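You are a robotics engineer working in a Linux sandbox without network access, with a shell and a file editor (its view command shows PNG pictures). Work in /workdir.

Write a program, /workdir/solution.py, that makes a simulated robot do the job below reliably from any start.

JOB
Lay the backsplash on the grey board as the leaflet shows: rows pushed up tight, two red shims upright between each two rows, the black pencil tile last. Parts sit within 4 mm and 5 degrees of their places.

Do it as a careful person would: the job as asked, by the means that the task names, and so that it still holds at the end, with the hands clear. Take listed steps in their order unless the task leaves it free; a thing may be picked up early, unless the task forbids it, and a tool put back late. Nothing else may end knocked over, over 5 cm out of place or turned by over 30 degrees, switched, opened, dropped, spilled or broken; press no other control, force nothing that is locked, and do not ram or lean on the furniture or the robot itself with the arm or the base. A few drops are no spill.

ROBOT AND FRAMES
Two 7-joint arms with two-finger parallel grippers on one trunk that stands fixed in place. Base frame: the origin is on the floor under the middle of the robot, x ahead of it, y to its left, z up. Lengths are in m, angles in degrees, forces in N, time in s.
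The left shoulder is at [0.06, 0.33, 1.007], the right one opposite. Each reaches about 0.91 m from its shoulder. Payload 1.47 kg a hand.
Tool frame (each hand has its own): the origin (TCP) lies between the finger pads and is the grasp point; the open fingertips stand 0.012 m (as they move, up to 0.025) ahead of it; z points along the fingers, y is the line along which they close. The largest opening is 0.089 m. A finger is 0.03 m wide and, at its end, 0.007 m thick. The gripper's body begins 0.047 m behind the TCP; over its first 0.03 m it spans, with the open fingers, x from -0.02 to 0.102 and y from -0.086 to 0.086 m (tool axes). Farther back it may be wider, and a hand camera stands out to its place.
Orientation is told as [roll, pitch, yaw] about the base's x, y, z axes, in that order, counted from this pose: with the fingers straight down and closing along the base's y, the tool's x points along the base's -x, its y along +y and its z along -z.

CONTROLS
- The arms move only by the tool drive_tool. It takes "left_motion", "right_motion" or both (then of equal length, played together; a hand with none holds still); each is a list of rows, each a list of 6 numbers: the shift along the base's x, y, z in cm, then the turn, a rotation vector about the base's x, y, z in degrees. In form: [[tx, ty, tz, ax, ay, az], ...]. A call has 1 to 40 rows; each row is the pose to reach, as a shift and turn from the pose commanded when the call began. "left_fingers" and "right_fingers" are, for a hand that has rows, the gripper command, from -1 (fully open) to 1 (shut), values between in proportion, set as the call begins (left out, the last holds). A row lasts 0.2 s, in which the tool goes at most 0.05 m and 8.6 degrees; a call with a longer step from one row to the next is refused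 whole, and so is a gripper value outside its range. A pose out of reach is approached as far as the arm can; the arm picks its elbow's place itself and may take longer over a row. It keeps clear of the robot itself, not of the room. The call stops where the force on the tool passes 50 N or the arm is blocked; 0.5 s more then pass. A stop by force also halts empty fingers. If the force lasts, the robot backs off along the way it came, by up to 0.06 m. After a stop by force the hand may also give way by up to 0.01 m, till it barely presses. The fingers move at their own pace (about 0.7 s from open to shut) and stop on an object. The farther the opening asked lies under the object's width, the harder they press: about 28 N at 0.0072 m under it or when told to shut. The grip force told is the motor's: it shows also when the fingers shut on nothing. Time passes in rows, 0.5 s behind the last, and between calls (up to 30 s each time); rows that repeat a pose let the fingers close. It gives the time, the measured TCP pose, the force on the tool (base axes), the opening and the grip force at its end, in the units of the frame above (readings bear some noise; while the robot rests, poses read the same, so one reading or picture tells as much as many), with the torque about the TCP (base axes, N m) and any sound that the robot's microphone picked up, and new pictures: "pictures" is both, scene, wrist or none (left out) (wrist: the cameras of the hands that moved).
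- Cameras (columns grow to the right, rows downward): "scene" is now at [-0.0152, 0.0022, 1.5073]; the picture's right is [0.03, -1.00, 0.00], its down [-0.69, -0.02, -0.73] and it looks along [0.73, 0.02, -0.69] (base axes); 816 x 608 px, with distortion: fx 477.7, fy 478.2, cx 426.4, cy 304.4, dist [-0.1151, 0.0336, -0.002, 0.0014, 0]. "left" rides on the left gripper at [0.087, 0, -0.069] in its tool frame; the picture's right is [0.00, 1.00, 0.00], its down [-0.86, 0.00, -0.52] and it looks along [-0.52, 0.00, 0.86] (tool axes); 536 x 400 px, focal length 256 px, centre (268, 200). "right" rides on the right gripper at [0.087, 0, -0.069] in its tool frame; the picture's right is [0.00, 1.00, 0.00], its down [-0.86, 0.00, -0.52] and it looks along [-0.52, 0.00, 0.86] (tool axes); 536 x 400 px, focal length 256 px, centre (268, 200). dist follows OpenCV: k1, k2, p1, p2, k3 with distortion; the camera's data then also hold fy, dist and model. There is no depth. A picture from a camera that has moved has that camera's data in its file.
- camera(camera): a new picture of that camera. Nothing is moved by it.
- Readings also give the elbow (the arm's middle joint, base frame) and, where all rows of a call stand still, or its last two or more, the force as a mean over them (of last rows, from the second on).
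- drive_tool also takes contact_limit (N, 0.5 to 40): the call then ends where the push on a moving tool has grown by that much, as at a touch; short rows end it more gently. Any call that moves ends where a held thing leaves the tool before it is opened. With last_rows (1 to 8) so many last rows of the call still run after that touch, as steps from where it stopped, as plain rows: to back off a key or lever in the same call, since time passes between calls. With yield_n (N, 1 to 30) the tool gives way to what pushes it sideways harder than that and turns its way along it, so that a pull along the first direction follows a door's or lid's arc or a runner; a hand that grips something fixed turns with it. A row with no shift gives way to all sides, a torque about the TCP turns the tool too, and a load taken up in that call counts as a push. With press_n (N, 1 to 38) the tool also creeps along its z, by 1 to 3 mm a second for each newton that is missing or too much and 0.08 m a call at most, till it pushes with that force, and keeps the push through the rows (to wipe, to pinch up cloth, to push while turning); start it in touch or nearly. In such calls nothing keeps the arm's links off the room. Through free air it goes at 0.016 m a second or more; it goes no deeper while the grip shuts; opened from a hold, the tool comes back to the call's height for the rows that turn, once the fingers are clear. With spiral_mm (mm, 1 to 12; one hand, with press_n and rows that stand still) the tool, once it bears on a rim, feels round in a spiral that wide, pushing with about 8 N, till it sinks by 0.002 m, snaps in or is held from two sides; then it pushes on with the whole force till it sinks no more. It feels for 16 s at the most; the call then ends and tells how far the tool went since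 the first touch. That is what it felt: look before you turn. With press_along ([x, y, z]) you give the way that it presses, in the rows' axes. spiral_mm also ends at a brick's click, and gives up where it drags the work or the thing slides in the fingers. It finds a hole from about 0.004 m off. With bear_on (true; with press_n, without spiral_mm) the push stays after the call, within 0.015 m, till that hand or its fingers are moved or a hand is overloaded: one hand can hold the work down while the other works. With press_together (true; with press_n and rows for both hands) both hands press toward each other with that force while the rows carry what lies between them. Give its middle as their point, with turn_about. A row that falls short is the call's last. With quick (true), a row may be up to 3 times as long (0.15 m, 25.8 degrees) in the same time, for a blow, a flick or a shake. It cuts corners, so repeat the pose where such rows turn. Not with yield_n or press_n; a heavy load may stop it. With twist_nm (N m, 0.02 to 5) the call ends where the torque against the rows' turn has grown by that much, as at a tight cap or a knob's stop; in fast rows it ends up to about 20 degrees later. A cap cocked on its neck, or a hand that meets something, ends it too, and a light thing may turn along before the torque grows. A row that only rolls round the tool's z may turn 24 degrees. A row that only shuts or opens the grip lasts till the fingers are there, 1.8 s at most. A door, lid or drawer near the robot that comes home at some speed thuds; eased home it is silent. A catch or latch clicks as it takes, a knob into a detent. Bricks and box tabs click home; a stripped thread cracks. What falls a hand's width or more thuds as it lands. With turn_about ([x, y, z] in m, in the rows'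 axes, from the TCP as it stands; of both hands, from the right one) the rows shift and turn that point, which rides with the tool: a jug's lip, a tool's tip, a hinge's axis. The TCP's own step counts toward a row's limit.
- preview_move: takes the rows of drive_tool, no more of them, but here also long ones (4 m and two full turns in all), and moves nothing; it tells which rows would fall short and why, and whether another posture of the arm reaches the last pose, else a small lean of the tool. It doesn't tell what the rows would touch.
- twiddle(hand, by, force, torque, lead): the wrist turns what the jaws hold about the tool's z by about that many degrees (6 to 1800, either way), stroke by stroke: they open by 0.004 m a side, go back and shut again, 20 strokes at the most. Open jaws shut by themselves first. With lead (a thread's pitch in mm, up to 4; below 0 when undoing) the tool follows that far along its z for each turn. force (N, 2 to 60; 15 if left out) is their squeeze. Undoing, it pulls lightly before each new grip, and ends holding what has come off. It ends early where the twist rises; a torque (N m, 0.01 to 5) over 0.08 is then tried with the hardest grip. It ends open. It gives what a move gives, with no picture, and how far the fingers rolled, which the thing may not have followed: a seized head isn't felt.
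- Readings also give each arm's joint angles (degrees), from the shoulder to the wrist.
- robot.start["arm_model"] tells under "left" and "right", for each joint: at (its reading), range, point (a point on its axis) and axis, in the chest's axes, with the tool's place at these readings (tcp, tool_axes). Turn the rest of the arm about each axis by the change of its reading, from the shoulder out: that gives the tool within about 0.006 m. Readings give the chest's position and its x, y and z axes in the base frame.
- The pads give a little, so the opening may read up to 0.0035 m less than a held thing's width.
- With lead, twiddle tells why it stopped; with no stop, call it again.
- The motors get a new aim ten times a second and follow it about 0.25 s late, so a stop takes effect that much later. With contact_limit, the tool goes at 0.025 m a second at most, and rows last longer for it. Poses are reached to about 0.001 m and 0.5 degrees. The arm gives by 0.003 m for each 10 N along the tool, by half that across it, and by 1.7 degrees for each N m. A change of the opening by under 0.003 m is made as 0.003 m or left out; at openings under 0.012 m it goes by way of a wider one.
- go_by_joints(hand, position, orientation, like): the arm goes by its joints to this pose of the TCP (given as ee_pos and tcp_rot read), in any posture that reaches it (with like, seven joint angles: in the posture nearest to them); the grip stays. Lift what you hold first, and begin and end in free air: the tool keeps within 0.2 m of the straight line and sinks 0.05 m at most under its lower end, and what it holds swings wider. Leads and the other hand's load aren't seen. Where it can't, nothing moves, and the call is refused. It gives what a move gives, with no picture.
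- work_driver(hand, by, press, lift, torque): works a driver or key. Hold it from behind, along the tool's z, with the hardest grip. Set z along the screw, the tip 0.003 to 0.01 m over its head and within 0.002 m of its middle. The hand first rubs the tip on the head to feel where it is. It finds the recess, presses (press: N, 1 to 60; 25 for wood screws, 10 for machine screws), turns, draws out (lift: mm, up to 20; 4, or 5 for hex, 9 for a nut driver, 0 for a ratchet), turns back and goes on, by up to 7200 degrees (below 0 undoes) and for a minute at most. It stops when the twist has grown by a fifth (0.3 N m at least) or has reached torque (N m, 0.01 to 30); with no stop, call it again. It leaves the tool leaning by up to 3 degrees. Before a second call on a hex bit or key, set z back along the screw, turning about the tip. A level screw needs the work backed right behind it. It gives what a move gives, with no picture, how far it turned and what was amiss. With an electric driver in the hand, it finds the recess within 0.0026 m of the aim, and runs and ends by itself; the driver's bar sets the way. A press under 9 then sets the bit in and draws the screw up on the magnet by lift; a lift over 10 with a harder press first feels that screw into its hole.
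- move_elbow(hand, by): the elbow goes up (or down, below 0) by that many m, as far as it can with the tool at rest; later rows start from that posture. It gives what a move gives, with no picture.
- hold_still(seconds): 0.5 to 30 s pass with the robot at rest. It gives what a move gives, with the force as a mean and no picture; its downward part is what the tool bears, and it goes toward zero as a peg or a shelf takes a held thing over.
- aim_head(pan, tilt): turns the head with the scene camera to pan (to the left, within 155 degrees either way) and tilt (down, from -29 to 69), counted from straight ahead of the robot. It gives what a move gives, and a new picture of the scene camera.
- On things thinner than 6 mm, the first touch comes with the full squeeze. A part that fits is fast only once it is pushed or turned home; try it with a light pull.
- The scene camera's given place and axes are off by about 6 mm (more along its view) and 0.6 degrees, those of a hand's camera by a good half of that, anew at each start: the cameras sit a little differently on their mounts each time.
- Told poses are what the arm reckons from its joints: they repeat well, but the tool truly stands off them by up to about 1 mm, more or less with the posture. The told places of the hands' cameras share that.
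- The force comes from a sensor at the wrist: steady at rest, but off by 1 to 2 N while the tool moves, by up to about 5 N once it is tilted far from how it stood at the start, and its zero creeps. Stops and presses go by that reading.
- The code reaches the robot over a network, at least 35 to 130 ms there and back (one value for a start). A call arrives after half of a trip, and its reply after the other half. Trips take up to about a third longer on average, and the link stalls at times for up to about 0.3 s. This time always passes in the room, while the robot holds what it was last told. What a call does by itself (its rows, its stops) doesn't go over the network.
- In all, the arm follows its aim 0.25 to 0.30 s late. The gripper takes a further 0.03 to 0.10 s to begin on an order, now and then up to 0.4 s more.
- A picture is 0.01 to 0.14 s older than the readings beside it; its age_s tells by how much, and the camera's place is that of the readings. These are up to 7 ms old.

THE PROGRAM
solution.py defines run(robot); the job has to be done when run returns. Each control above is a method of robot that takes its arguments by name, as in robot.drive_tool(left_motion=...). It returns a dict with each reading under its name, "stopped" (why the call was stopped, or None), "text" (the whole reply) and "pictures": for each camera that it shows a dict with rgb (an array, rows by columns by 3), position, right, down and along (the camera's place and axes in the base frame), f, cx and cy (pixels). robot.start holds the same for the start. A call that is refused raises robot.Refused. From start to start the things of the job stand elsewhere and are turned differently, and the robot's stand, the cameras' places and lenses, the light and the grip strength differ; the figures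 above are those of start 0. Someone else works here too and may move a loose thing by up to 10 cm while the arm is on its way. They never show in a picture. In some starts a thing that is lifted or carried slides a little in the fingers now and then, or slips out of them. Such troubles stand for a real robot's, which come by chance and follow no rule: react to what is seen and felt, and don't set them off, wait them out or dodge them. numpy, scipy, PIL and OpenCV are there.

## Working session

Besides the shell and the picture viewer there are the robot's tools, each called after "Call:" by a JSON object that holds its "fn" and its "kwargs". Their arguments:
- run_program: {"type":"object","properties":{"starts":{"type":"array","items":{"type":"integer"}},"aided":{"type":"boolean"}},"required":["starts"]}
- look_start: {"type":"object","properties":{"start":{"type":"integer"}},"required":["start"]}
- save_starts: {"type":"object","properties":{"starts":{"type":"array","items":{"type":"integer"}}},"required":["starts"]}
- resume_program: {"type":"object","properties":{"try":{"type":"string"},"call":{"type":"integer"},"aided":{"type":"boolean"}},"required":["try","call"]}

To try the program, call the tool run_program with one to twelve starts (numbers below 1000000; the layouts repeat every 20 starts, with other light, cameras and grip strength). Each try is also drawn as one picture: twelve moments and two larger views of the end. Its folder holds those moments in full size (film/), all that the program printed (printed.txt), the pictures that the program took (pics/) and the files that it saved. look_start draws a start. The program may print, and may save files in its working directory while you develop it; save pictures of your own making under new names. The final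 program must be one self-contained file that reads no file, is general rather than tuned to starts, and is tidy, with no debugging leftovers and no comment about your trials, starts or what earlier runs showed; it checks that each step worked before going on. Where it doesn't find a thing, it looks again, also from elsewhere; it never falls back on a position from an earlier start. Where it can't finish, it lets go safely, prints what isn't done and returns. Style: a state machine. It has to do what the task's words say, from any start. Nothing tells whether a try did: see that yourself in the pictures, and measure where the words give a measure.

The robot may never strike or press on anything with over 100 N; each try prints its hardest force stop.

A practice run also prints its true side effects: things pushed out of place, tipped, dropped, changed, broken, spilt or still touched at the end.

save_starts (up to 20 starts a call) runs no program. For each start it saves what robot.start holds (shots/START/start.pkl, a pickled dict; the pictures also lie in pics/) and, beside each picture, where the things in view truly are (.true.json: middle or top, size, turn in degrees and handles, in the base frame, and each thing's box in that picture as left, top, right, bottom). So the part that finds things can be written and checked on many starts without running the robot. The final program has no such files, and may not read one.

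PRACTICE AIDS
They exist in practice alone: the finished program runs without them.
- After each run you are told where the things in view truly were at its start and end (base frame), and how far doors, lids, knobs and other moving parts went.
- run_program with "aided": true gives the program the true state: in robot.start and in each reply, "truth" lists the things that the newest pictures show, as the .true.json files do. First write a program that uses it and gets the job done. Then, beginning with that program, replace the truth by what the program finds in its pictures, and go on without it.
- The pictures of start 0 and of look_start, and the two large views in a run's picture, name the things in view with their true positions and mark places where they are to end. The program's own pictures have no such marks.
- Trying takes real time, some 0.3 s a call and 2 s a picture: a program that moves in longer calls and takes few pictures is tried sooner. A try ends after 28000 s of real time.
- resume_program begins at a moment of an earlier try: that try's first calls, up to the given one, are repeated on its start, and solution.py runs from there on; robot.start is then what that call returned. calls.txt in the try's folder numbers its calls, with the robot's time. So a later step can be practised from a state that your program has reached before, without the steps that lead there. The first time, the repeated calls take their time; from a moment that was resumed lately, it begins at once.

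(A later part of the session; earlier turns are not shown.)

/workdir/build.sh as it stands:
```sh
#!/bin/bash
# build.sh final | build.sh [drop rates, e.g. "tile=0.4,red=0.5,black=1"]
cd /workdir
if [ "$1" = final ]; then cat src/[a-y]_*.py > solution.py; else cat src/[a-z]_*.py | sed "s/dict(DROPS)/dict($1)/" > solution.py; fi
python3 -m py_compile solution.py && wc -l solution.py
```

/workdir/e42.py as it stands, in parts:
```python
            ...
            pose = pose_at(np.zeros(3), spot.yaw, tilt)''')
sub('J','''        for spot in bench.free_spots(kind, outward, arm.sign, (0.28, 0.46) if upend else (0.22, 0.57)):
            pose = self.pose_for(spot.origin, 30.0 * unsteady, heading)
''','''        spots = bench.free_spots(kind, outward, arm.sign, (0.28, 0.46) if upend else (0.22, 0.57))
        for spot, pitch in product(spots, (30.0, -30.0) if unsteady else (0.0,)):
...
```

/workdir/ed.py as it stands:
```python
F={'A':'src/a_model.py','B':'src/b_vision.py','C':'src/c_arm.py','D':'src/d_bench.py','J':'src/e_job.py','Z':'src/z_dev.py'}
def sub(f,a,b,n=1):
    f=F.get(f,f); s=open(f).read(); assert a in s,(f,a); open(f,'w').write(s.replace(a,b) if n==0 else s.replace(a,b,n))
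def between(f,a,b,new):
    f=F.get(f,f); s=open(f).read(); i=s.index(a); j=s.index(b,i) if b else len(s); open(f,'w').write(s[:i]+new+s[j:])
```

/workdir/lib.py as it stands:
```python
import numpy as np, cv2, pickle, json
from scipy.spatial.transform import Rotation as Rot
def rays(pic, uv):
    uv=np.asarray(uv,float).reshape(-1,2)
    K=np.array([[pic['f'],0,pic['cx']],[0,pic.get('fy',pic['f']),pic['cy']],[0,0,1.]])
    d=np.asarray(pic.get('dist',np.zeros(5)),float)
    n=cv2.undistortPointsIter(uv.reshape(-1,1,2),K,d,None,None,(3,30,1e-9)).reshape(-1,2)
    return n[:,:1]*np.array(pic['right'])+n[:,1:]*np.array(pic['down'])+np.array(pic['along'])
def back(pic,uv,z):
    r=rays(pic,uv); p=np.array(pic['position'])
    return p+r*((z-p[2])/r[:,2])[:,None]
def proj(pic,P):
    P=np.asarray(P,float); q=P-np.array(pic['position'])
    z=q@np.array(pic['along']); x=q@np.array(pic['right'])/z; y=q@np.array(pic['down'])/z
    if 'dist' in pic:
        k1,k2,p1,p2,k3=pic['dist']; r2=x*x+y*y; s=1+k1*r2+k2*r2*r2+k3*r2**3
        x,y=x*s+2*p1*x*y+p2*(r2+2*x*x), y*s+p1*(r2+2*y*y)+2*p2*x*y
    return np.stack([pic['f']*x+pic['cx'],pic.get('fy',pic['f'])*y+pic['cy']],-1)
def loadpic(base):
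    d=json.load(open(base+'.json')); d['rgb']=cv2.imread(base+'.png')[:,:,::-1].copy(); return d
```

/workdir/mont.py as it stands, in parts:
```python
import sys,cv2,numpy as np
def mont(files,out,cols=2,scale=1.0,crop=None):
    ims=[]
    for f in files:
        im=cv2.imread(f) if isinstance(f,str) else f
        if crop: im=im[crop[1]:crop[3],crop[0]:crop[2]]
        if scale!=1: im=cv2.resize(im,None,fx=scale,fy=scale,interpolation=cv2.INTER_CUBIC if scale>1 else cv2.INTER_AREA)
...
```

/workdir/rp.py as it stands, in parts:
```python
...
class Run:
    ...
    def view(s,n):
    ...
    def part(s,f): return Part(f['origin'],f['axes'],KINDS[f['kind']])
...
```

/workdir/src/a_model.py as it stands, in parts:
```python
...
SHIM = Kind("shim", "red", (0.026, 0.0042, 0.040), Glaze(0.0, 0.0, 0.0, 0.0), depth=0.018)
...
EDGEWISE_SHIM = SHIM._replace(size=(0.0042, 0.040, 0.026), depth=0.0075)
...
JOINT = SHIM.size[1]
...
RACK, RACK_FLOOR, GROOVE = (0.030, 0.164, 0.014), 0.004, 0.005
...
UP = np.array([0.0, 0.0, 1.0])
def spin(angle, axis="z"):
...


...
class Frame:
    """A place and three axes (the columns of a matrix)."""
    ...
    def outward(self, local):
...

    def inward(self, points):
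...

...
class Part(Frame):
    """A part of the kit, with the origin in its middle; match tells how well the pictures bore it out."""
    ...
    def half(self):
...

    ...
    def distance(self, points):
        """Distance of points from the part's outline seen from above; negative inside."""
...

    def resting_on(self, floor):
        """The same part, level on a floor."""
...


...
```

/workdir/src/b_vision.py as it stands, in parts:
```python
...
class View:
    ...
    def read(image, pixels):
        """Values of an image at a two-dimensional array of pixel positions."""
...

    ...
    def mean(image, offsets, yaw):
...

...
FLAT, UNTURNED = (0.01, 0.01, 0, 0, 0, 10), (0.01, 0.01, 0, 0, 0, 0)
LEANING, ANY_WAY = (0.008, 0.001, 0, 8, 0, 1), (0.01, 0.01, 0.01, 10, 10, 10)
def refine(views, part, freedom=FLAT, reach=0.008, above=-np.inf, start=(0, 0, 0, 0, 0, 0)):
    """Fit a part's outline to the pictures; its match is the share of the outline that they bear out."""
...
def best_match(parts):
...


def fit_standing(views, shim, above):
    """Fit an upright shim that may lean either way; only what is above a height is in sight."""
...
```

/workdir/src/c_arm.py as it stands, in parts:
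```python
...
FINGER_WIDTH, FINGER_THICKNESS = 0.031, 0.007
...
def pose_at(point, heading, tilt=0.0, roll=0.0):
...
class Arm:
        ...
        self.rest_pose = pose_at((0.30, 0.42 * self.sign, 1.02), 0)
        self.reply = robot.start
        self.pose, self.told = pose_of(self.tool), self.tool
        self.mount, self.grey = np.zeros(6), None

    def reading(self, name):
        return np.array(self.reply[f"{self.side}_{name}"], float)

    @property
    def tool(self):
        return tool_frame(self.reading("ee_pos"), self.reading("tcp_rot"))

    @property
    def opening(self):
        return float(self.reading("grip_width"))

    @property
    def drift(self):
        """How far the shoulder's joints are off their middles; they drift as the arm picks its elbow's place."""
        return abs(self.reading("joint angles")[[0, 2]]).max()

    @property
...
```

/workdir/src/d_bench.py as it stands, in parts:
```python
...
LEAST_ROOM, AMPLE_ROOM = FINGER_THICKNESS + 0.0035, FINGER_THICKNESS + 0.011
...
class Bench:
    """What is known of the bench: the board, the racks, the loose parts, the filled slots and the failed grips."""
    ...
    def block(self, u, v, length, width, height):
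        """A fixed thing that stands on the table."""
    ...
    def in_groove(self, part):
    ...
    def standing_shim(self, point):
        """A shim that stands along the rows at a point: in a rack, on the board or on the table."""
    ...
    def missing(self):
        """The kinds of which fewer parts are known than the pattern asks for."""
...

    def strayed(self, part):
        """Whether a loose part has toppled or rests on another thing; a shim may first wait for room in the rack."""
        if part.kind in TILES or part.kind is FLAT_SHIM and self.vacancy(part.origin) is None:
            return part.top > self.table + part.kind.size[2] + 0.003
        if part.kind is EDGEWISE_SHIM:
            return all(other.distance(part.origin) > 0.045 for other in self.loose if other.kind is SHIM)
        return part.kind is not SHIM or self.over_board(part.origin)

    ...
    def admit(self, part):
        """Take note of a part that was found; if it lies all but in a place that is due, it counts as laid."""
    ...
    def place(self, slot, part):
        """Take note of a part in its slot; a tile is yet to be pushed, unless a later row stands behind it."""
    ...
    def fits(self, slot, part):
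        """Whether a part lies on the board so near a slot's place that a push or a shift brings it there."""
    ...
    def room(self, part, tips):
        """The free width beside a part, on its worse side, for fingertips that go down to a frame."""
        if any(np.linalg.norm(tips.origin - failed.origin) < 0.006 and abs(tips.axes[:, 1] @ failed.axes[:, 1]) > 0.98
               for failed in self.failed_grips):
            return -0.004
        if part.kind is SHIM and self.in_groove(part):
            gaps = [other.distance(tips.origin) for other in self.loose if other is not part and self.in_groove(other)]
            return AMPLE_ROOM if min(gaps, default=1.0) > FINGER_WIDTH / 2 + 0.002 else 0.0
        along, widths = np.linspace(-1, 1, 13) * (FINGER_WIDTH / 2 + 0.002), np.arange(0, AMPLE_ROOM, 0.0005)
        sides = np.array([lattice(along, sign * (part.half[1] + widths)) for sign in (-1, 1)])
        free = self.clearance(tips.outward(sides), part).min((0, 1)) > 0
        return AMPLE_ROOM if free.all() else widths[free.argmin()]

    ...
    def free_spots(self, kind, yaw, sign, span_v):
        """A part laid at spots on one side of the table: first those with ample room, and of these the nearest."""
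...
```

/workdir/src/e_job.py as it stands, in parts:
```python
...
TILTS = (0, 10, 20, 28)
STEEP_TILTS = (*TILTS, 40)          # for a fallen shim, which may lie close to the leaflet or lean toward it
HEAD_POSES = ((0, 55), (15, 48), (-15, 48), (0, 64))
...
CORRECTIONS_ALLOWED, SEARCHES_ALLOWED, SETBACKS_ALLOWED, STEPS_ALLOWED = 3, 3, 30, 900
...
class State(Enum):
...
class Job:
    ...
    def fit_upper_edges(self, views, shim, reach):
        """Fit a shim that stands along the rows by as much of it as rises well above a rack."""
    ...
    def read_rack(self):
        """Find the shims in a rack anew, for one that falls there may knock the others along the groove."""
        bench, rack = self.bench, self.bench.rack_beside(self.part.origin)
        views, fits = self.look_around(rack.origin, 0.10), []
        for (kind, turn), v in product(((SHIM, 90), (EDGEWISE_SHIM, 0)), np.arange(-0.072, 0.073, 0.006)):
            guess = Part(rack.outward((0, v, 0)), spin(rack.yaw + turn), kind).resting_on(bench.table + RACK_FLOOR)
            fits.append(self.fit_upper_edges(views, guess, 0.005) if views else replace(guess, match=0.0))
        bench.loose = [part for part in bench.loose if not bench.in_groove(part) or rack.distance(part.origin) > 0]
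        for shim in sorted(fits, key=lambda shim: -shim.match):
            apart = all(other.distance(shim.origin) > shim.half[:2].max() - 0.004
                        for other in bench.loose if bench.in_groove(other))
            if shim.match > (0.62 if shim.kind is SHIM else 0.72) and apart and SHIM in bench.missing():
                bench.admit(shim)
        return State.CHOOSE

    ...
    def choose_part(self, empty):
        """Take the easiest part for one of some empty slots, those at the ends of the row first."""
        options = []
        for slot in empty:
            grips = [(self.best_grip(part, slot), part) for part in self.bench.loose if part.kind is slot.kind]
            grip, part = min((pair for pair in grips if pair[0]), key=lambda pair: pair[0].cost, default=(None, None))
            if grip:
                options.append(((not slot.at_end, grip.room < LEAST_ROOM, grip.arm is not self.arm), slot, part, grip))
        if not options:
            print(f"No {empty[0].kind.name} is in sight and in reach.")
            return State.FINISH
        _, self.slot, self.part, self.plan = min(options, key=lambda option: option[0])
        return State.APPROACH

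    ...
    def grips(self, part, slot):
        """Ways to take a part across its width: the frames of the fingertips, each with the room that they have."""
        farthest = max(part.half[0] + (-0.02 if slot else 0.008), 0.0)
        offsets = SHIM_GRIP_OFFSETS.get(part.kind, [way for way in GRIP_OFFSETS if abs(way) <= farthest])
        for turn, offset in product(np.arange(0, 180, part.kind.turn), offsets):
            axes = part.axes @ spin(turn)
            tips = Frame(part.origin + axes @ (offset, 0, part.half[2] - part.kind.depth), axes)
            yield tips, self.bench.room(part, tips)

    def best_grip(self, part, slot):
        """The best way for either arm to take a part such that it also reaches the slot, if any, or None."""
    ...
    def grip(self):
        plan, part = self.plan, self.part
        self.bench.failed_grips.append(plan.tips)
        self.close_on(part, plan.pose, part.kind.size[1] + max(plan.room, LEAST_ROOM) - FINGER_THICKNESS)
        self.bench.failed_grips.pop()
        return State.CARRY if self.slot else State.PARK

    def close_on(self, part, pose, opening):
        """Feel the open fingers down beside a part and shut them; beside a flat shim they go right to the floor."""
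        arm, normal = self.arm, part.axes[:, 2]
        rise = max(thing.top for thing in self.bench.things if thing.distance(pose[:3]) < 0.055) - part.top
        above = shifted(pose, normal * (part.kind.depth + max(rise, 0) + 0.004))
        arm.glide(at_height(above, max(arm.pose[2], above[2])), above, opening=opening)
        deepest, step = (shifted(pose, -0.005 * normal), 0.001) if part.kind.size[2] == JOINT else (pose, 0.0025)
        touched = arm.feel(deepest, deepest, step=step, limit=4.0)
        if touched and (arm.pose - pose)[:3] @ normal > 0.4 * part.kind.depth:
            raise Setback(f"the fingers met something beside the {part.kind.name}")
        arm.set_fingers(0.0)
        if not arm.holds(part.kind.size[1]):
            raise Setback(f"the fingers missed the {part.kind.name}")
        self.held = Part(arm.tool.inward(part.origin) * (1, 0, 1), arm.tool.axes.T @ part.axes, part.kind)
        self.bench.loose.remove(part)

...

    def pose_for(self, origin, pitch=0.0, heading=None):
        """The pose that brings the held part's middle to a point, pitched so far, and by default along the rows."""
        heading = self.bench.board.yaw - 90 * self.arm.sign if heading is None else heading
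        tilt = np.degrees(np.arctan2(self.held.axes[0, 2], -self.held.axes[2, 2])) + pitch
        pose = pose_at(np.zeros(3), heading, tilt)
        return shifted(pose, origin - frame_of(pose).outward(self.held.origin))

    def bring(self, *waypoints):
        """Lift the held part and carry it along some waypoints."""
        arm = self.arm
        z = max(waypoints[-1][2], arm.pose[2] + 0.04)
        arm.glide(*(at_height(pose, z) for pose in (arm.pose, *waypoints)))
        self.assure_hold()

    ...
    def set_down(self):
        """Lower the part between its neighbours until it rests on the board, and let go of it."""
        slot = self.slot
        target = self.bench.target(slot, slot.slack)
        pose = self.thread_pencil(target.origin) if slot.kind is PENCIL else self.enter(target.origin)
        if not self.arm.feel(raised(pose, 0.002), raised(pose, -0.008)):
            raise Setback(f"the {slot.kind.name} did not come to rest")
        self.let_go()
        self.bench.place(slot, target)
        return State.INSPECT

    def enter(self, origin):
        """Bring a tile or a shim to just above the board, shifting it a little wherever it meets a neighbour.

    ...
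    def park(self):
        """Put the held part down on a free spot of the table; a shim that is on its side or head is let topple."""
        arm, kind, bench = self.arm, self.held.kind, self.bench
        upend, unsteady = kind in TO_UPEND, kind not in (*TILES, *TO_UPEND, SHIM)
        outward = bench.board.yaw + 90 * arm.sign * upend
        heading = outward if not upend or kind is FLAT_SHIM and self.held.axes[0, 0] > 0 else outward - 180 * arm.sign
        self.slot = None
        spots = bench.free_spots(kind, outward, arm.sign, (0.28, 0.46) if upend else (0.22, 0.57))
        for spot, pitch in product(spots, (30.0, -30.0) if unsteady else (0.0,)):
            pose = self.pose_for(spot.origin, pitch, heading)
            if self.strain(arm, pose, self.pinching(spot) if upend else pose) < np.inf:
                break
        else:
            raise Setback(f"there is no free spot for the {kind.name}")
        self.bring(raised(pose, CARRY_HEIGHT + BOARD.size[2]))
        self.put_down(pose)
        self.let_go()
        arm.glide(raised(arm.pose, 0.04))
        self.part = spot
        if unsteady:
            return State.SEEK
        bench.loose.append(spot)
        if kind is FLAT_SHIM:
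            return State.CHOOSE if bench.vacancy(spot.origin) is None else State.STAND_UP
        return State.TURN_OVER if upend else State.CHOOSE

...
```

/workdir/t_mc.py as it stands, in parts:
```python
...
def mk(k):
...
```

View /workdir/v/a.png

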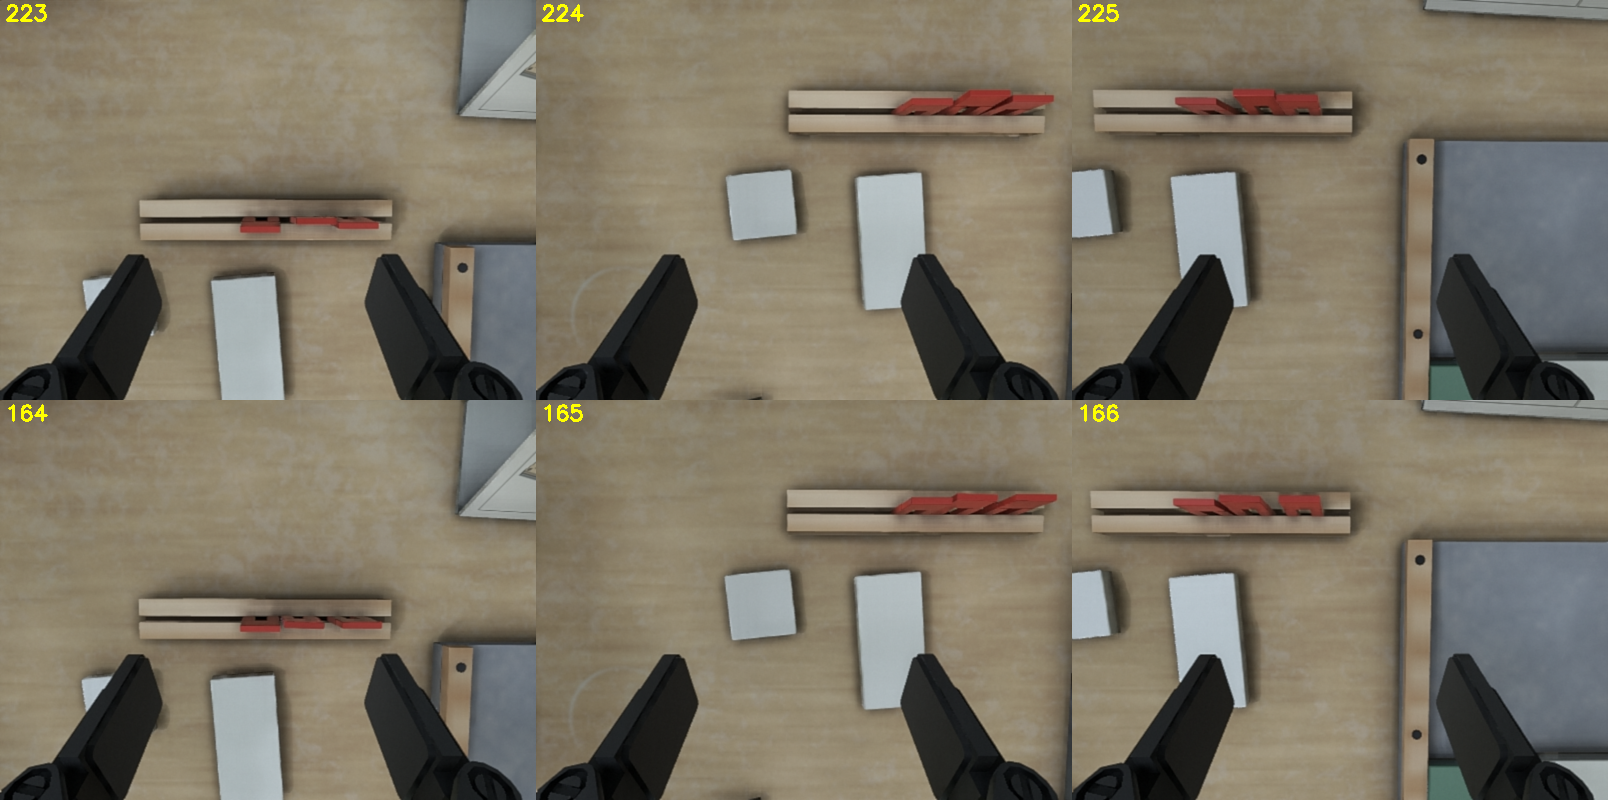

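```bash
cd /workdir && cat > t_rr.py <<'E'
from rp import *
import itertools
from multiprocessing import Pool
def one(a):
    d,ns,rackc=a
    R=Run(d); b=Bench(R.board); views=[R.view(n) for n in ns]
    rack=b.block(*rackc,*RACK); out=[]
    tr=[(b.board.inward(t['centre']),t['tilt']) for t in R.rec['views'][ns[0]]['truth'] if 'shim' in t['name'] and rack.distance(np.array(t['centre']))<0.03]
    s='%s %s TRUE %s'%(d[5:],ns[0],[(tuple((p*1000).round().astype(int).tolist()),round(t)) for p,t in tr])
    for name,fr,starts in (('old',UNTURNED,(0,)),('lean1',(0.01,0.002,0,5,0,1),(0,)),('lean3',LEANING,(0,-.6,.6))):
        t0=time.process_time(); fits=[]
        for v in np.arange(-0.072,0.073,0.006):
            g=Part(rack.outward((0,v,0)),spin(rack.yaw+90),SHIM).resting_on(b.table+RACK_FLOOR)
            fits.append(best_match(refine(views,g,fr,0.005,g.top-SHIM.depth,(0,0,0,k,0,0)) for k in starts))
        got=[]
        for f in sorted(fits,key=lambda f:-f.match):
            if f.match>.35 and all(o.distance(f.origin)>0.009 for o in got): got.append(f)
        s+='\n    %6s %.1fs '%(name,time.process_time()-t0)+' '.join('%d:%.2f'%(b.board.inward(f.origin)[1]*1000,f.match) for f in got)
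    return s
if __name__=='__main__':
    jobs=[]
    for d in sorted(glob.glob('runs/03[789]_*')):
        try: R=Run(d)
        except Exception as e: continue
        fs=[f for f in R.fits if f['state']=='read_rack']; seen=0
        for k,g in itertools.groupby(fs,key=lambda f:tuple(f['views'])):
            g=list(g)[:25]; c=R.board.inward(np.mean([f['origin'] for f in g],0))[:2]
            seen+=1
            if seen<=7: jobs.append((d,k,c))
    with Pool(8) as p:
        for s in p.imap(one,jobs): print(s,flush=True)
E
nproc; timeout 560 python3 t_rr.py > rr.txt; wc -l rr.txt; python3 - <<'E'
L=open('/workdir/rr.txt').read().split('\n')
n=0
for i in range(0,len(L)-3,4):
    ms=[[float(x.split(':')[1]) for x in l.split()[2:]] for l in L[i+1:i+4]]
    if any(0.45<m<0.8 for k in ms for m in k): print('\n'.join(L[i:i+4]))
    else: n+=1
print(n,'clear')
E
```

```text
2
320 rr.txt
037_start60 309 TRUE [((296, 294, 6), 90)]
       old 1.0s 226:0.95 294:0.45
     lean1 0.8s 226:0.96 286:0.59
     lean3 2.1s 226:1.00 293:0.49
037_start60 477 TRUE []
       old 1.0s 
     lean1 0.6s 
     lean3 2.0s -271:0.48 -234:0.42
037_start62 178 TRUE [((295, 352, 13), 0), ((294, 290, 13), 3)]
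       old 0.9s 290:0.99 352:0.96 260:0.51
     lean1 0.9s 289:0.99 352:0.96 253:0.69
     lean3 2.6s 289:0.99 352:0.97 252:0.52 323:0.43
037_start62 190 TRUE [((333, 358, -9), 90), ((294, 290, 13), 3)]
       old 0.8s 290:0.96 260:0.51
     lean1 0.8s 290:0.96 253:0.62
     lean3 2.4s 290:0.96 259:0.52
037_start62 317 TRUE [((295, -329, 13), 1)]
       old 0.8s -328:0.98 -354:0.74
     lean1 0.8s -328:0.97 -355:0.88 -304:0.35
     lean3 2.2s -328:0.96 -354:0.76 -299:0.49 -277:0.36
037_start62 350 TRUE [((295, 320, 6), 90)]
       old 1.0s 244:0.44 321:0.44
     lean1 1.0s 237:0.69 321:0.67 261:0.40
     lean3 2.7s 242:0.55 320:0.53
037_start62 450 TRUE []
       old 0.8s -362:0.51
     lean1 0.8s -363:0.64 -339:0.37
     lean3 2.0s -362:0.60
037_start62 462 TRUE []
       old 0.8s -361:0.52
     lean1 0.7s -362:0.64 -339:0.44
     lean3 2.0s -362:0.61 -335:0.37
037_start73 166 TRUE [((294, -244, 6), 90), ((294, -292, 13), 0)]
       old 0.9s -352:1.00 -290:0.95 -245:0.48
     lean1 0.9s -352:0.99 -290:0.96 -242:0.55
     lean3 2.5s -352:1.00 -290:0.97 -242:0.54
037_start73 187 TRUE [((295, 351, 13), 0), ((295, 290, 13), 0)]
       old 1.0s 352:0.98 292:0.92 252:0.48
     lean1 0.9s 351:1.00 291:0.90 250:0.55
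     lean3 2.7s 351:1.00 290:0.86 252:0.51
037_start73 411 TRUE [((295, 356, 13), 1)]
       old 0.5s 356:1.00 317:0.45
     lean1 0.5s 356:1.00 318:0.52
     lean3 1.5s 356:1.00 316:0.51
037_start73 434 TRUE []
       old 0.4s 327:0.35
     lean1 0.4s 315:0.47
     lean3 1.2s 317:0.43
037_start73 606 TRUE []
       old 0.5s 253:0.42
     lean1 0.5s 253:0.61
     lean3 1.5s 253:0.46
038_start61 363 TRUE [((294, -312, 6), 90)]
       old 0.5s -356:0.97 -322:0.48
     lean1 0.6s -356:0.96 -307:0.56
     lean3 1.7s -356:0.96 -311:0.48
038_start62 318 TRUE [((295, 353, 13), 0), ((295, 308, 6), 90)]
       old 0.6s 353:0.96 318:0.48
     lean1 0.6s 353:0.96 308:0.62
     lean3 2.0s 353:0.99 308:0.47
038_start66 152 TRUE [((297, 286, 13), 0), ((297, 259, 13), 0)]
       old 0.7s 227:0.88 260:0.69 285:0.68
     lean1 0.7s 227:0.89 285:0.80 259:0.77
     lean3 2.0s 227:0.89 286:0.89 259:0.77
038_start66 164 TRUE [((291, 291, 19), 20), ((297, 259, 13), 0)]
       old 0.7s 228:0.89 258:0.73 291:0.60
     lean1 0.7s 258:0.99 228:0.90 291:0.62
     lean3 1.9s 258:0.99 227:0.90 291:0.72
038_start69 131 TRUE [((295, -262, 6), 90), ((295, -303, 13), 0)]
       old 0.8s -352:0.98 -302:0.92 -274:0.47
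     lean1 0.9s -352:0.99 -302:0.94 -258:0.63
     lean3 2.5s -352:1.00 -303:0.94 -272:0.48
038_start69 407 TRUE [((296, 352, 13), 0), ((292, 290, 23), 0)]
       old 0.7s 351:0.96 289:0.54
     lean1 0.7s 351:0.97 286:0.58 309:0.35
     lean3 2.3s 351:0.99 289:0.72 329:0.45
038_start71 235 TRUE [((303, -231, 23), 1), ((294, -292, 13), 0)]
       old 0.8s -352:0.95 -290:0.94 -230:0.52 -262:0.40
     lean1 0.9s -290:0.96 -352:0.94 -238:0.45 -262:0.44
     lean3 2.7s -290:0.97 -352:0.95 -262:0.46 -228:0.40
038_start71 341 TRUE [((295, 354, 13), 0), ((295, 307, 6), 90)]
       old 0.7s 356:0.97 318:0.46
     lean1 0.8s 356:0.98 302:0.48
     lean3 2.3s 356:1.00 318:0.46 294:0.40 262:0.38
038_start71 419 TRUE []
       old 0.9s -352:0.96
     lean1 0.8s -352:0.95 -321:0.38 -261:0.37
     lean3 2.2s -352:0.96 -311:0.51 -263:0.36
038_start71 481 TRUE []
       old 0.9s -352:0.97
     lean1 0.7s -352:0.96 -276:0.36
     lean3 2.2s -352:0.97 -293:0.49 -256:0.36 -222:0.36
038_start71 650 TRUE [((296, 277, 13), 3)]
       old 0.8s 279:0.95
     lean1 0.9s 279:1.00
     lean3 2.5s 279:0.96 321:0.49 348:0.40
038_start78 310 TRUE [((294, -316, 6), 90)]
       old 0.7s -362:0.97 -313:0.49
     lean1 0.7s -362:0.97 -313:0.55
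     lean3 1.7s -362:0.97 -314:0.54
038_start78 404 TRUE [((297, 351, 13), 0), ((326, 215, -9), 90)]
       old 0.3s 352:0.73
     lean1 0.3s 352:0.75
     lean3 1.1s 351:0.87
039_start46 207 TRUE [((295, 304, 13), 5), ((296, 277, 13), 0)]
       old 0.7s 227:0.99 304:0.89 280:0.72
     lean1 0.8s 228:0.97 304:0.88 279:0.82
     lean3 2.3s 228:1.00 304:0.90 279:0.80
039_start58 208 TRUE [((316, -279, 0), 90), ((297, -328, 13), 5)]
       old 0.5s -328:0.77 -353:0.75
     lean1 0.5s -328:0.83 -353:0.77
     lean3 1.5s -327:0.90 -353:0.76
039_start58 224 TRUE [((316, -279, 0), 90), ((297, -328, 13), 5)]
       old 0.5s -328:0.83 -353:0.75
     lean1 0.5s -328:0.87 -353:0.75
     lean3 1.6s -328:0.89 -353:0.75
039_start58 240 TRUE [((316, -279, 0), 90), ((297, -328, 13), 5)]
       old 0.5s -328:0.81 -353:0.77
     lean1 0.5s -328:0.84 -353:0.78
     lean3 1.6s -328:0.83 -353:0.78
039_start58 256 TRUE [((316, -279, 0), 90), ((297, -328, 13), 5)]
       old 0.5s -328:0.84 -353:0.76
     lean1 0.4s -328:0.85 -353:0.77
     lean3 1.5s -327:0.88 -353:0.77
039_start58 272 TRUE [((316, -279, 0), 90), ((297, -328, 13), 5)]
       old 0.5s -353:0.75 -328:0.73
     lean1 0.5s -328:0.88 -353:0.75
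     lean3 1.6s -328:0.88 -353:0.75
039_start58 288 TRUE [((316, -279, 0), 90), ((297, -329, 13), 5)]
       old 0.5s -329:0.80 -354:0.75
     lean1 0.5s -329:0.85 -354:0.76
     lean3 1.5s -328:0.87 -354:0.76
039_start66 164 TRUE [((296, 293, 13), 4), ((297, 265, 13), 0)]
       old 0.7s 227:0.94 292:0.90 265:0.60
     lean1 0.7s 227:0.94 291:0.94 263:0.76
     lean3 2.0s 291:0.92 227:0.90 263:0.76
039_start66 223 TRUE [((296, 293, 13), 4), ((298, 257, 13), 5)]
       old 0.7s 292:0.95 230:0.76
     lean1 0.7s 292:0.94 230:0.80
     lean3 2.0s 292:0.92 256:0.87 230:0.72
039_start78 145 TRUE [((285, -239, 16), 90), ((294, -290, 13), 0)]
       old 0.8s -351:0.97 -289:0.92 -253:0.47
     lean1 0.8s -351:0.96 -289:0.96 -256:0.67
     lean3 2.1s -351:0.96 -289:0.96 -246:0.84 -224:0.47 -314:0.38
039_start78 225 TRUE [((296, 352, 13), 0), ((296, 312, 13), 0)]
       old 0.7s 352:0.97 284:0.86 312:0.83
     lean1 0.7s 352:0.98 284:0.86 311:0.78
     lean3 2.0s 352:1.00 283:0.87 311:0.81
43 clear
```

```bash
cd /workdir && python3 - <<'E'
s=open('t_rr.py').read()
s=s.replace("(('old',UNTURNED,(0,)),('lean1',(0.01,0.002,0,5,0,1),(0,)),('lean3',LEANING,(0,-.6,.6)))","(('std',0.008,(0,-2,2)),('lean2',0.005,(-.6,.6)),('lean3',0.005,(0,-.6,.6)))")
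s=s.replace("refine(views,g,fr,0.005,","refine(views,g,LEANING,fr,")
s=s.replace("if f.match>.35 and","if f.match>.35 and f.axes[2,2]>0.99 and")
open('t_rr.py','w').write(s)
E
timeout 570 python3 t_rr.py > rr.txt; python3 - <<'E'
L=open('/workdir/rr.txt').read().split('\n')
n=0
for i in range(0,len(L)-3,4):
    ms=[[float(x.split(':')[1]) for x in l.split()[2:]] for l in L[i+1:i+4]]
    if any(0.5<m<0.8 for k in ms for m in k) or len({sum(m>.65 for m in k) for k in ms})>1: print(L[i][:100],'|'.join(' '.join(l.split()[2:]) for l in L[i+1:i+4]))
    else: n+=1
print(n,'clear')
E
```

```text
037_start60 309 TRUE [((296, 294, 6), 90)] 226:1.00 293:0.52|226:1.00 288:0.46|226:1.00 293:0.49
037_start62 178 TRUE [((295, 352, 13), 0), ((294, 290, 13), 3)] 290:1.00 352:0.97 264:0.52 320:0.39|289:0.99 352:0.97 252:0.52|289:0.99 352:0.97 252:0.52
037_start62 190 TRUE [((333, 358, -9), 90), ((294, 290, 13), 3)] 290:0.96 259:0.52|290:0.96 264:0.52|290:0.96 259:0.52
037_start62 317 TRUE [((295, -329, 13), 1)] -328:0.97 -354:0.76|-328:0.96 -354:0.76|-328:0.96 -354:0.76
037_start62 350 TRUE [((295, 320, 6), 90)] 243:0.57 318:0.49|242:0.55 320:0.53|242:0.55 320:0.53
037_start62 462 TRUE [] -362:0.62 -338:0.39|-362:0.61|-362:0.61 -335:0.37
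037_start73 166 TRUE [((294, -244, 6), 90), ((294, -292, 13), 0)] -352:1.00 -290:0.97 -245:0.58|-352:1.00 -290:0.97 -242:0.53|-352:1.00 -290:0.97 -242:0.54
037_start73 187 TRUE [((295, 351, 13), 0), ((295, 290, 13), 0)] 351:1.00 290:0.85 253:0.49|351:1.00 290:0.86 252:0.51|351:1.00 290:0.86 252:0.51
037_start73 411 TRUE [((295, 356, 13), 1)] 356:1.00 316:0.51|356:1.00 316:0.51|356:1.00 316:0.51
037_start73 606 TRUE [] 246:0.52|253:0.46|253:0.46
038_start66 152 TRUE [((297, 286, 13), 0), ((297, 259, 13), 0)] 227:0.90 286:0.90 259:0.77|227:0.89 286:0.89 259:0.77|227:0.89 286:0.89 259:0.77
038_start66 164 TRUE [((291, 291, 19), 20), ((297, 259, 13), 0)] 258:0.99 227:0.90|258:0.99 227:0.90 291:0.72|258:0.99 227:0.90 291:0.72
038_start69 131 TRUE [((295, -262, 6), 90), ((295, -303, 13), 0)] -352:0.99 -302:0.94 -256:0.51|-352:1.00 -303:0.94 -269:0.48|-352:1.00 -303:0.94 -272:0.48
038_start69 407 TRUE [((296, 352, 13), 0), ((292, 290, 23), 0)] 351:0.99 289:0.72 329:0.46|351:0.99 289:0.72 329:0.45|351:0.99 289:0.72 329:0.45
038_start78 310 TRUE [((294, -316, 6), 90)] -362:0.97 -314:0.54|-362:0.97 -314:0.54 -338:0.37|-362:0.97 -314:0.54
039_start58 208 TRUE [((316, -279, 0), 90), ((297, -328, 13), 5)] -327:0.86 -352:0.78|-327:0.90 -353:0.76|-327:0.90 -353:0.76
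039_start58 224 TRUE [((316, -279, 0), 90), ((297, -328, 13), 5)] -328:0.89 -353:0.77|-327:0.89 -353:0.75|-328:0.89 -353:0.75
039_start58 240 TRUE [((316, -279, 0), 90), ((297, -328, 13), 5)] -328:0.87 -353:0.78|-327:0.83 -353:0.78|-328:0.83 -353:0.78
039_start58 256 TRUE [((316, -279, 0), 90), ((297, -328, 13), 5)] -328:0.89 -353:0.77 -305:0.39|-328:0.86 -353:0.77|-327:0.88 -353:0.77
039_start58 272 TRUE [((316, -279, 0), 90), ((297, -328, 13), 5)] -327:0.89 -353:0.75|-328:0.88 -353:0.75|-328:0.88 -353:0.75
039_start58 288 TRUE [((316, -279, 0), 90), ((297, -329, 13), 5)] -328:0.88 -353:0.77|-329:0.84 -354:0.76|-328:0.87 -354:0.76
039_start66 164 TRUE [((296, 293, 13), 4), ((297, 265, 13), 0)] 291:0.92 227:0.89 263:0.75|291:0.92 227:0.88 263:0.76|291:0.92 227:0.90 263:0.76
039_start66 223 TRUE [((296, 293, 13), 4), ((298, 257, 13), 5)] 292:0.92 230:0.72|292:0.92 230:0.72|292:0.92 230:0.72
57 clear
```

```bash
cd /workdir && python3 - <<'E'
s=open('t_rr.py').read()
s=s.replace("(('std',0.008,(0,-2,2)),('lean2',0.005,(-.6,.6)),('lean3',0.005,(0,-.6,.6)))","(('std',LEANING,(0,-2,2)),('lean2',(0.008,0.003,0,8,0,1),(0,-2,2)),('lean3',LEANING,(0,-1,1)))")
s=s.replace("refine(views,g,LEANING,fr,","refine(views,g,fr,0.008,")
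s=s.replace("if f.match>.35 and f.axes[2,2]>0.99 and","if f.match>.5 and")
s=s.replace("'%d:%.2f'%(b.board.inward(f.origin)[1]*1000,f.match)","'%d/%d:%.2f'%(b.board.inward(f.origin)[1]*1000,np.degrees(np.arccos(f.axes[2,2])),f.match)")
open('t_rr.py','w').write(s)
E
timeout 570 python3 t_rr.py > rr.txt; python3 - <<'E'
L=open('/workdir/rr.txt').read().split('\n')
n=0
for i in range(0,len(L)-3,4):
    ms=[[float(x.split(':')[1]) for x in l.split()[2:]] for l in L[i+1:i+4]]
    ls=[int(x.split(':')[0].split('/')[1]) for l in L[i+1:i+4] for x in l.split()[2:] if float(x.split(':')[1])>.6]
    if 'start58' in L[i]: continue
    if any(0.58<m<0.75 for k in ms for m in k) or len({sum(m>.65 for m in k) for k in ms})>1 or max(ls,default=0)>6: print(L[i][:100],'|'.join(' '.join(l.split()[2:]) for l in L[i+1:i+4]))
    else: n+=1
print(n,'clear')
E
```

```text
037_start60 309 TRUE [((296, 294, 6), 90)] 226/1:1.00 293/4:0.52|226/0:0.95 285/13:0.64|226/1:1.00 293/4:0.52
037_start62 178 TRUE [((295, 352, 13), 0), ((294, 290, 13), 3)] 290/0:1.00 352/1:0.97 264/1:0.52|290/1:1.00 352/0:0.96 253/13:0.70|290/0:1.00 352/1:0.97 259/4:0.52
037_start62 190 TRUE [((333, 358, -9), 90), ((294, 290, 13), 3)] 290/0:0.96 259/4:0.52|290/0:0.96 252/13:0.68|290/0:0.96 259/4:0.52
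037_start62 350 TRUE [((295, 320, 6), 90)] 243/6:0.57|325/14:0.72 243/13:0.71|243/6:0.57 321/4:0.54
037_start62 450 TRUE [] -363/8:0.61|-367/13:0.79|-363/8:0.60
037_start62 462 TRUE [] -362/7:0.62|-369/11:0.73|-362/7:0.61
037_start73 166 TRUE [((294, -244, 6), 90), ((294, -292, 13), 0)] -352/0:1.00 -290/0:0.97 -245/6:0.58|-352/1:0.98 -290/1:0.97 -239/12:0.68|-352/0:1.00 -290/0:0.97 -243/6:0.55
037_start73 187 TRUE [((295, 351, 13), 0), ((295, 290, 13), 0)] 351/3:1.00 290/3:0.85|351/1:0.99 292/1:0.96 245/13:0.71|351/3:1.00 290/3:0.85 252/2:0.51
037_start73 411 TRUE [((295, 356, 13), 1)] 356/3:1.00 316/7:0.51|356/1:1.00 317/12:0.59|356/3:1.00 316/7:0.51
037_start73 606 TRUE [] 246/8:0.52|252/12:0.67|246/8:0.52
038_start61 363 TRUE [((294, -312, 6), 90)] -356/0:0.97|-356/1:0.96 -310/14:0.66|-356/0:0.97
038_start62 318 TRUE [((295, 353, 13), 0), ((295, 308, 6), 90)] 353/1:0.99|353/0:0.96 305/14:0.68|353/1:0.99
038_start66 164 TRUE [((291, 291, 19), 20), ((297, 259, 13), 0)] 258/4:0.99 227/3:0.90 291/13:0.69|258/4:1.00 228/1:0.89 291/16:0.73|258/4:0.99 227/3:0.90 291/13:0.69
038_start66 328 TRUE [((303, 302, 13), 91)] 221/1:0.99|221/0:0.96 307/38:0.78|221/1:0.99
038_start66 338 TRUE [((303, 302, 13), 91)] 221/1:0.98|221/1:0.96 307/38:0.78|221/1:0.98
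038_start66 347 TRUE [((303, 302, 13), 91)] 221/1:0.97|221/1:0.97 307/37:0.77|221/1:0.97
038_start66 356 TRUE [((303, 302, 13), 91)] 221/1:0.99|221/1:0.97 308/39:0.80|221/1:0.99
038_start69 131 TRUE [((295, -262, 6), 90), ((295, -303, 13), 0)] -352/0:0.99 -302/1:0.94 -256/7:0.51|-352/0:0.99 -302/0:0.94 -259/13:0.69|-352/0:1.00 -302/1:0.94 -256/7:0.51
038_start69 407 TRUE [((296, 352, 13), 0), ((292, 290, 23), 0)] 351/1:0.99 289/7:0.72|351/0:0.97 289/8:0.71|351/1:0.99 289/7:0.72
038_start71 235 TRUE [((303, -231, 23), 1), ((294, -292, 13), 0)] -352/0:0.95 -290/1:0.95 -230/14:0.66|-290/1:0.97 -352/1:0.94 -224/7:0.57|-352/0:0.95 -290/1:0.95 -230/14:0.67
038_start71 341 TRUE [((295, 354, 13), 0), ((295, 307, 6), 90)] 356/3:1.00|356/1:0.98 310/13:0.63|356/3:1.00
038_start78 310 TRUE [((294, -316, 6), 90)] -362/0:0.97 -314/6:0.54|-362/1:0.97 -314/12:0.69|-362/0:0.97 -314/6:0.51
039_start66 164 TRUE [((296, 293, 13), 4), ((297, 265, 13), 0)] 291/1:0.92 227/2:0.89 263/5:0.75|227/0:0.94 291/1:0.94 263/10:0.78|291/1:0.92 227/2:0.89 263/5:0.76
039_start66 223 TRUE [((296, 293, 13), 4), ((298, 257, 13), 5)] 292/0:0.92 256/8:0.87 230/4:0.72|292/0:0.94 256/7:0.89 230/0:0.78|292/0:0.92 256/8:0.89 230/4:0.72
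039_start78 145 TRUE [((285, -239, 16), 90), ((294, -290, 13), 0)] -351/0:0.97 -289/0:0.96 -246/12:0.81|-351/1:0.96 -289/0:0.96 -244/5:0.85|-351/0:0.96 -289/0:0.96 -246/14:0.83
48 clear
```

```bash
cd /workdir && cat > e44.py <<'E'
from ed import *
between('J','        for (kind, turn), v in product(((SHIM, 90)','        bench.loose = [part for part in bench.loose if not bench.in_groove','''        floor = bench.table + RACK_FLOOR
        for v in np.arange(-0.072, 0.073, 0.006) if views else ():
            standing = bench.standing_shim(rack.outward((0, v, 0)))
            edgewise = Part(standing.origin, rack.axes, EDGEWISE_SHIM).resting_on(floor)
            fits += [fit_standing(views, standing, standing.top - SHIM.depth),
                     self.fit_upper_edges(views, edgewise, 0.005)]
''')
sub('J','''            if shim.match > (0.62 if shim.kind is SHIM else 0.72) and apart and SHIM in bench.missing():
                bench.admit(shim)
''','''            if shim.match > 0.7 and shim.axes[2, 2] > 0.985 and apart and SHIM in bench.missing():
                bench.admit(shim.resting_on(floor))
''')
sub('J','''            grips = [(self.best_grip(part, slot), part) for part in self.bench.loose if part.kind is slot.kind]
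''','''            grips = [(self.best_grip(part, slot), part) for part in self.bench.stock(slot)]
''')
sub('D','''    def strayed(self, part):''','''    def stock(self, slot):
        """The loose parts for a slot; a shim comes from the slot's own side for as long as there is one."""
        parts = [part for part in self.loose if part.kind is slot.kind]
        near = [part for part in parts if self.board.inward(part.origin)[1] * slot.v > 0]
        return near if near and slot.kind is SHIM else parts

    def strayed(self, part):''')
sub('J','''        self.bench.place(slot, target)
        return State.INSPECT

    def enter''','''        self.bench.place(slot, target)
        self.searches = min(self.searches, SEARCHES_ALLOWED - 1)          # the part may have hidden a lost one
        return State.INSPECT

    def enter''')
sub('J','''            axes = part.axes @ spin(turn)
            tips = Frame(part.origin + axes @ (offset, 0, part.half[2] - part.kind.depth), axes)
''','''            axes = (spin(part.yaw) if part.kind.size[0] == JOINT else part.axes) @ spin(turn)
            tips = Frame(part.outward((part.half[2] - part.kind.depth) * UP) + offset * axes[:, 0], axes)
''')
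sub('J','''        """Ways to take a part across its width: the frames of the fingertips, each with the room that they have."""
''','''        """Ways to take a part across its width: the frames of the fingertips, each with the room that they have.

        The fingers follow the slope of a part's top, unless that is only the thin edge of a shim.
        """
''')
sub('J','''        self.close_on(part, plan.pose, part.kind.size[1] + max(plan.room, LEAST_ROOM) - FINGER_THICKNESS)
''','''        opening = part.kind.size[1] + max(plan.room, LEAST_ROOM) - FINGER_THICKNESS
        self.close_on(part, plan.pose, opening, plan.tips.axes[:, 2])
''')
sub('J','''    def close_on(self, part, pose, opening):
''','''    def close_on(self, part, pose, opening, normal=UP):
''')
sub('J','''        arm, normal = self.arm, part.axes[:, 2]
        rise''','''        arm = self.arm
        rise''')
sub('J','''        spots = bench.free_spots(kind, outward, arm.sign, (0.28, 0.46) if upend else (0.22, 0.57))
        for spot, pitch in product(spots, (30.0, -30.0) if unsteady else (0.0,)):
            pose = self.pose_for(spot.origin, pitch, heading)
''','''        for spot in bench.free_spots(kind, outward, arm.sign, (0.28, 0.46) if upend else (0.22, 0.57)):
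            pose = self.pose_for(spot.origin, unsteady * (30.0 if self.held_tilt < 15 else -30.0), heading)
''')
sub('J','''    def pose_for(self, origin''','''    @property
    def held_tilt(self):
        """The tilt of the hand at which the held part is level."""
        return np.degrees(np.arctan2(self.held.axes[0, 2], -self.held.axes[2, 2]))

    def pose_for(self, origin''')
sub('J','''        tilt = np.degrees(np.arctan2(self.held.axes[0, 2], -self.held.axes[2, 2])) + pitch
        pose = pose_at(np.zeros(3), heading, tilt)
''','''        pose = pose_at(np.zeros(3), heading, self.held_tilt + pitch)
''')
between('D','''        """The free width beside a part, on its worse side''','        if part.kind is SHIM and self.in_groove(part):','''        """The free width beside a part, on its worse side, for fingertips that go down to a frame.

        It is below zero where the same grip has failed before, and the more so the more often.
        """
        failures = sum(np.linalg.norm(tips.origin - failed.origin) < 0.006
                       and abs(tips.axes[:, 1] @ failed.axes[:, 1]) > 0.98 for failed in self.failed_grips)
        if failures:
            return -0.004 * failures
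''')
sub('J','STEEP_TILTS = (*TILTS, 40)          # for a fallen shim, which may lie close to the leaflet or lean toward it','STEEP_TILTS = (*TILTS, 40)          # for a fallen shim, which may lie close to the leaflet')
E
PYTHONPATH=. python3 e44.py && cat > t_58.py <<'E'
exec(open('/workdir/t_mc.py').read().split("if __name__")[0])
for k,loose,uvh,rpy in ((58,(-.328,-.353),(.3144,-.2792,.001),[-3.4,-38.4,5]),(58,(-.328,-.353),(.3144,-.2792,.001),[2.1,38.6,-175.9]),(46,(.222,),(.3017,.3016,.013),[-1,30.4,0.4])):
    j,b=mk(k); b.loose=[b.standing_shim(b.board.outward((.295,v,0))) for v in loose]
    p=Part(b.board.outward(uvh),b.board.axes@Rotation.from_euler('xyz',rpy,degrees=True).as_matrix(),EDGEWISE_SHIM); b.loose.append(p)
    print([(r,b.board.inward(t.origin).round(4).tolist()) for t,r in j.grips(p,None)]); g=j.best_grip(p,None); print(g.cost,g.pose.round(3),g.room)
E
python3 t_58.py; python3 t_mc.py | head -3; ./build.sh "beside=0.6,rack=0.3"; awk 'length>120' src/[a-y]*
```

```text
[(np.float64(0.0075), [0.311, -0.2792, 0.0053]), (np.float64(0.0075), [0.301, -0.28, 0.0053]), (0.018, [0.3209, -0.2783, 0.0053])]
0.7598459682727163 [ 0.64  -0.219  0.78   5.044  0.     0.   ] 0.018
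[(np.float64(0.008), [0.311, -0.2792, 0.0053]), (0.018, [0.3209, -0.2785, 0.0053]), (np.float64(0.0075), [0.301, -0.28, 0.0053])]
0.7399725901778665 [ 0.64  -0.219  0.78   4.144  0.     0.   ] 0.018
[(0.018, [0.3045, 0.3017, 0.0177]), (0.018, [0.2945, 0.3016, 0.0177]), (0.018, [0.3145, 0.3018, 0.0177])]
1.2918693894765636 [ 0.773  0.263  0.795  0.68  10.     0.   ] 0.018
Counter({(0, 0): 265, (0, 10): 83}) 2.1362502574920654
Counter({'flat': 374, 'cross': 95, 'tight': 28, 'none': 3})
('none', 6, 0.47, 330, -347, 75, 480)
1990 solution.py
```

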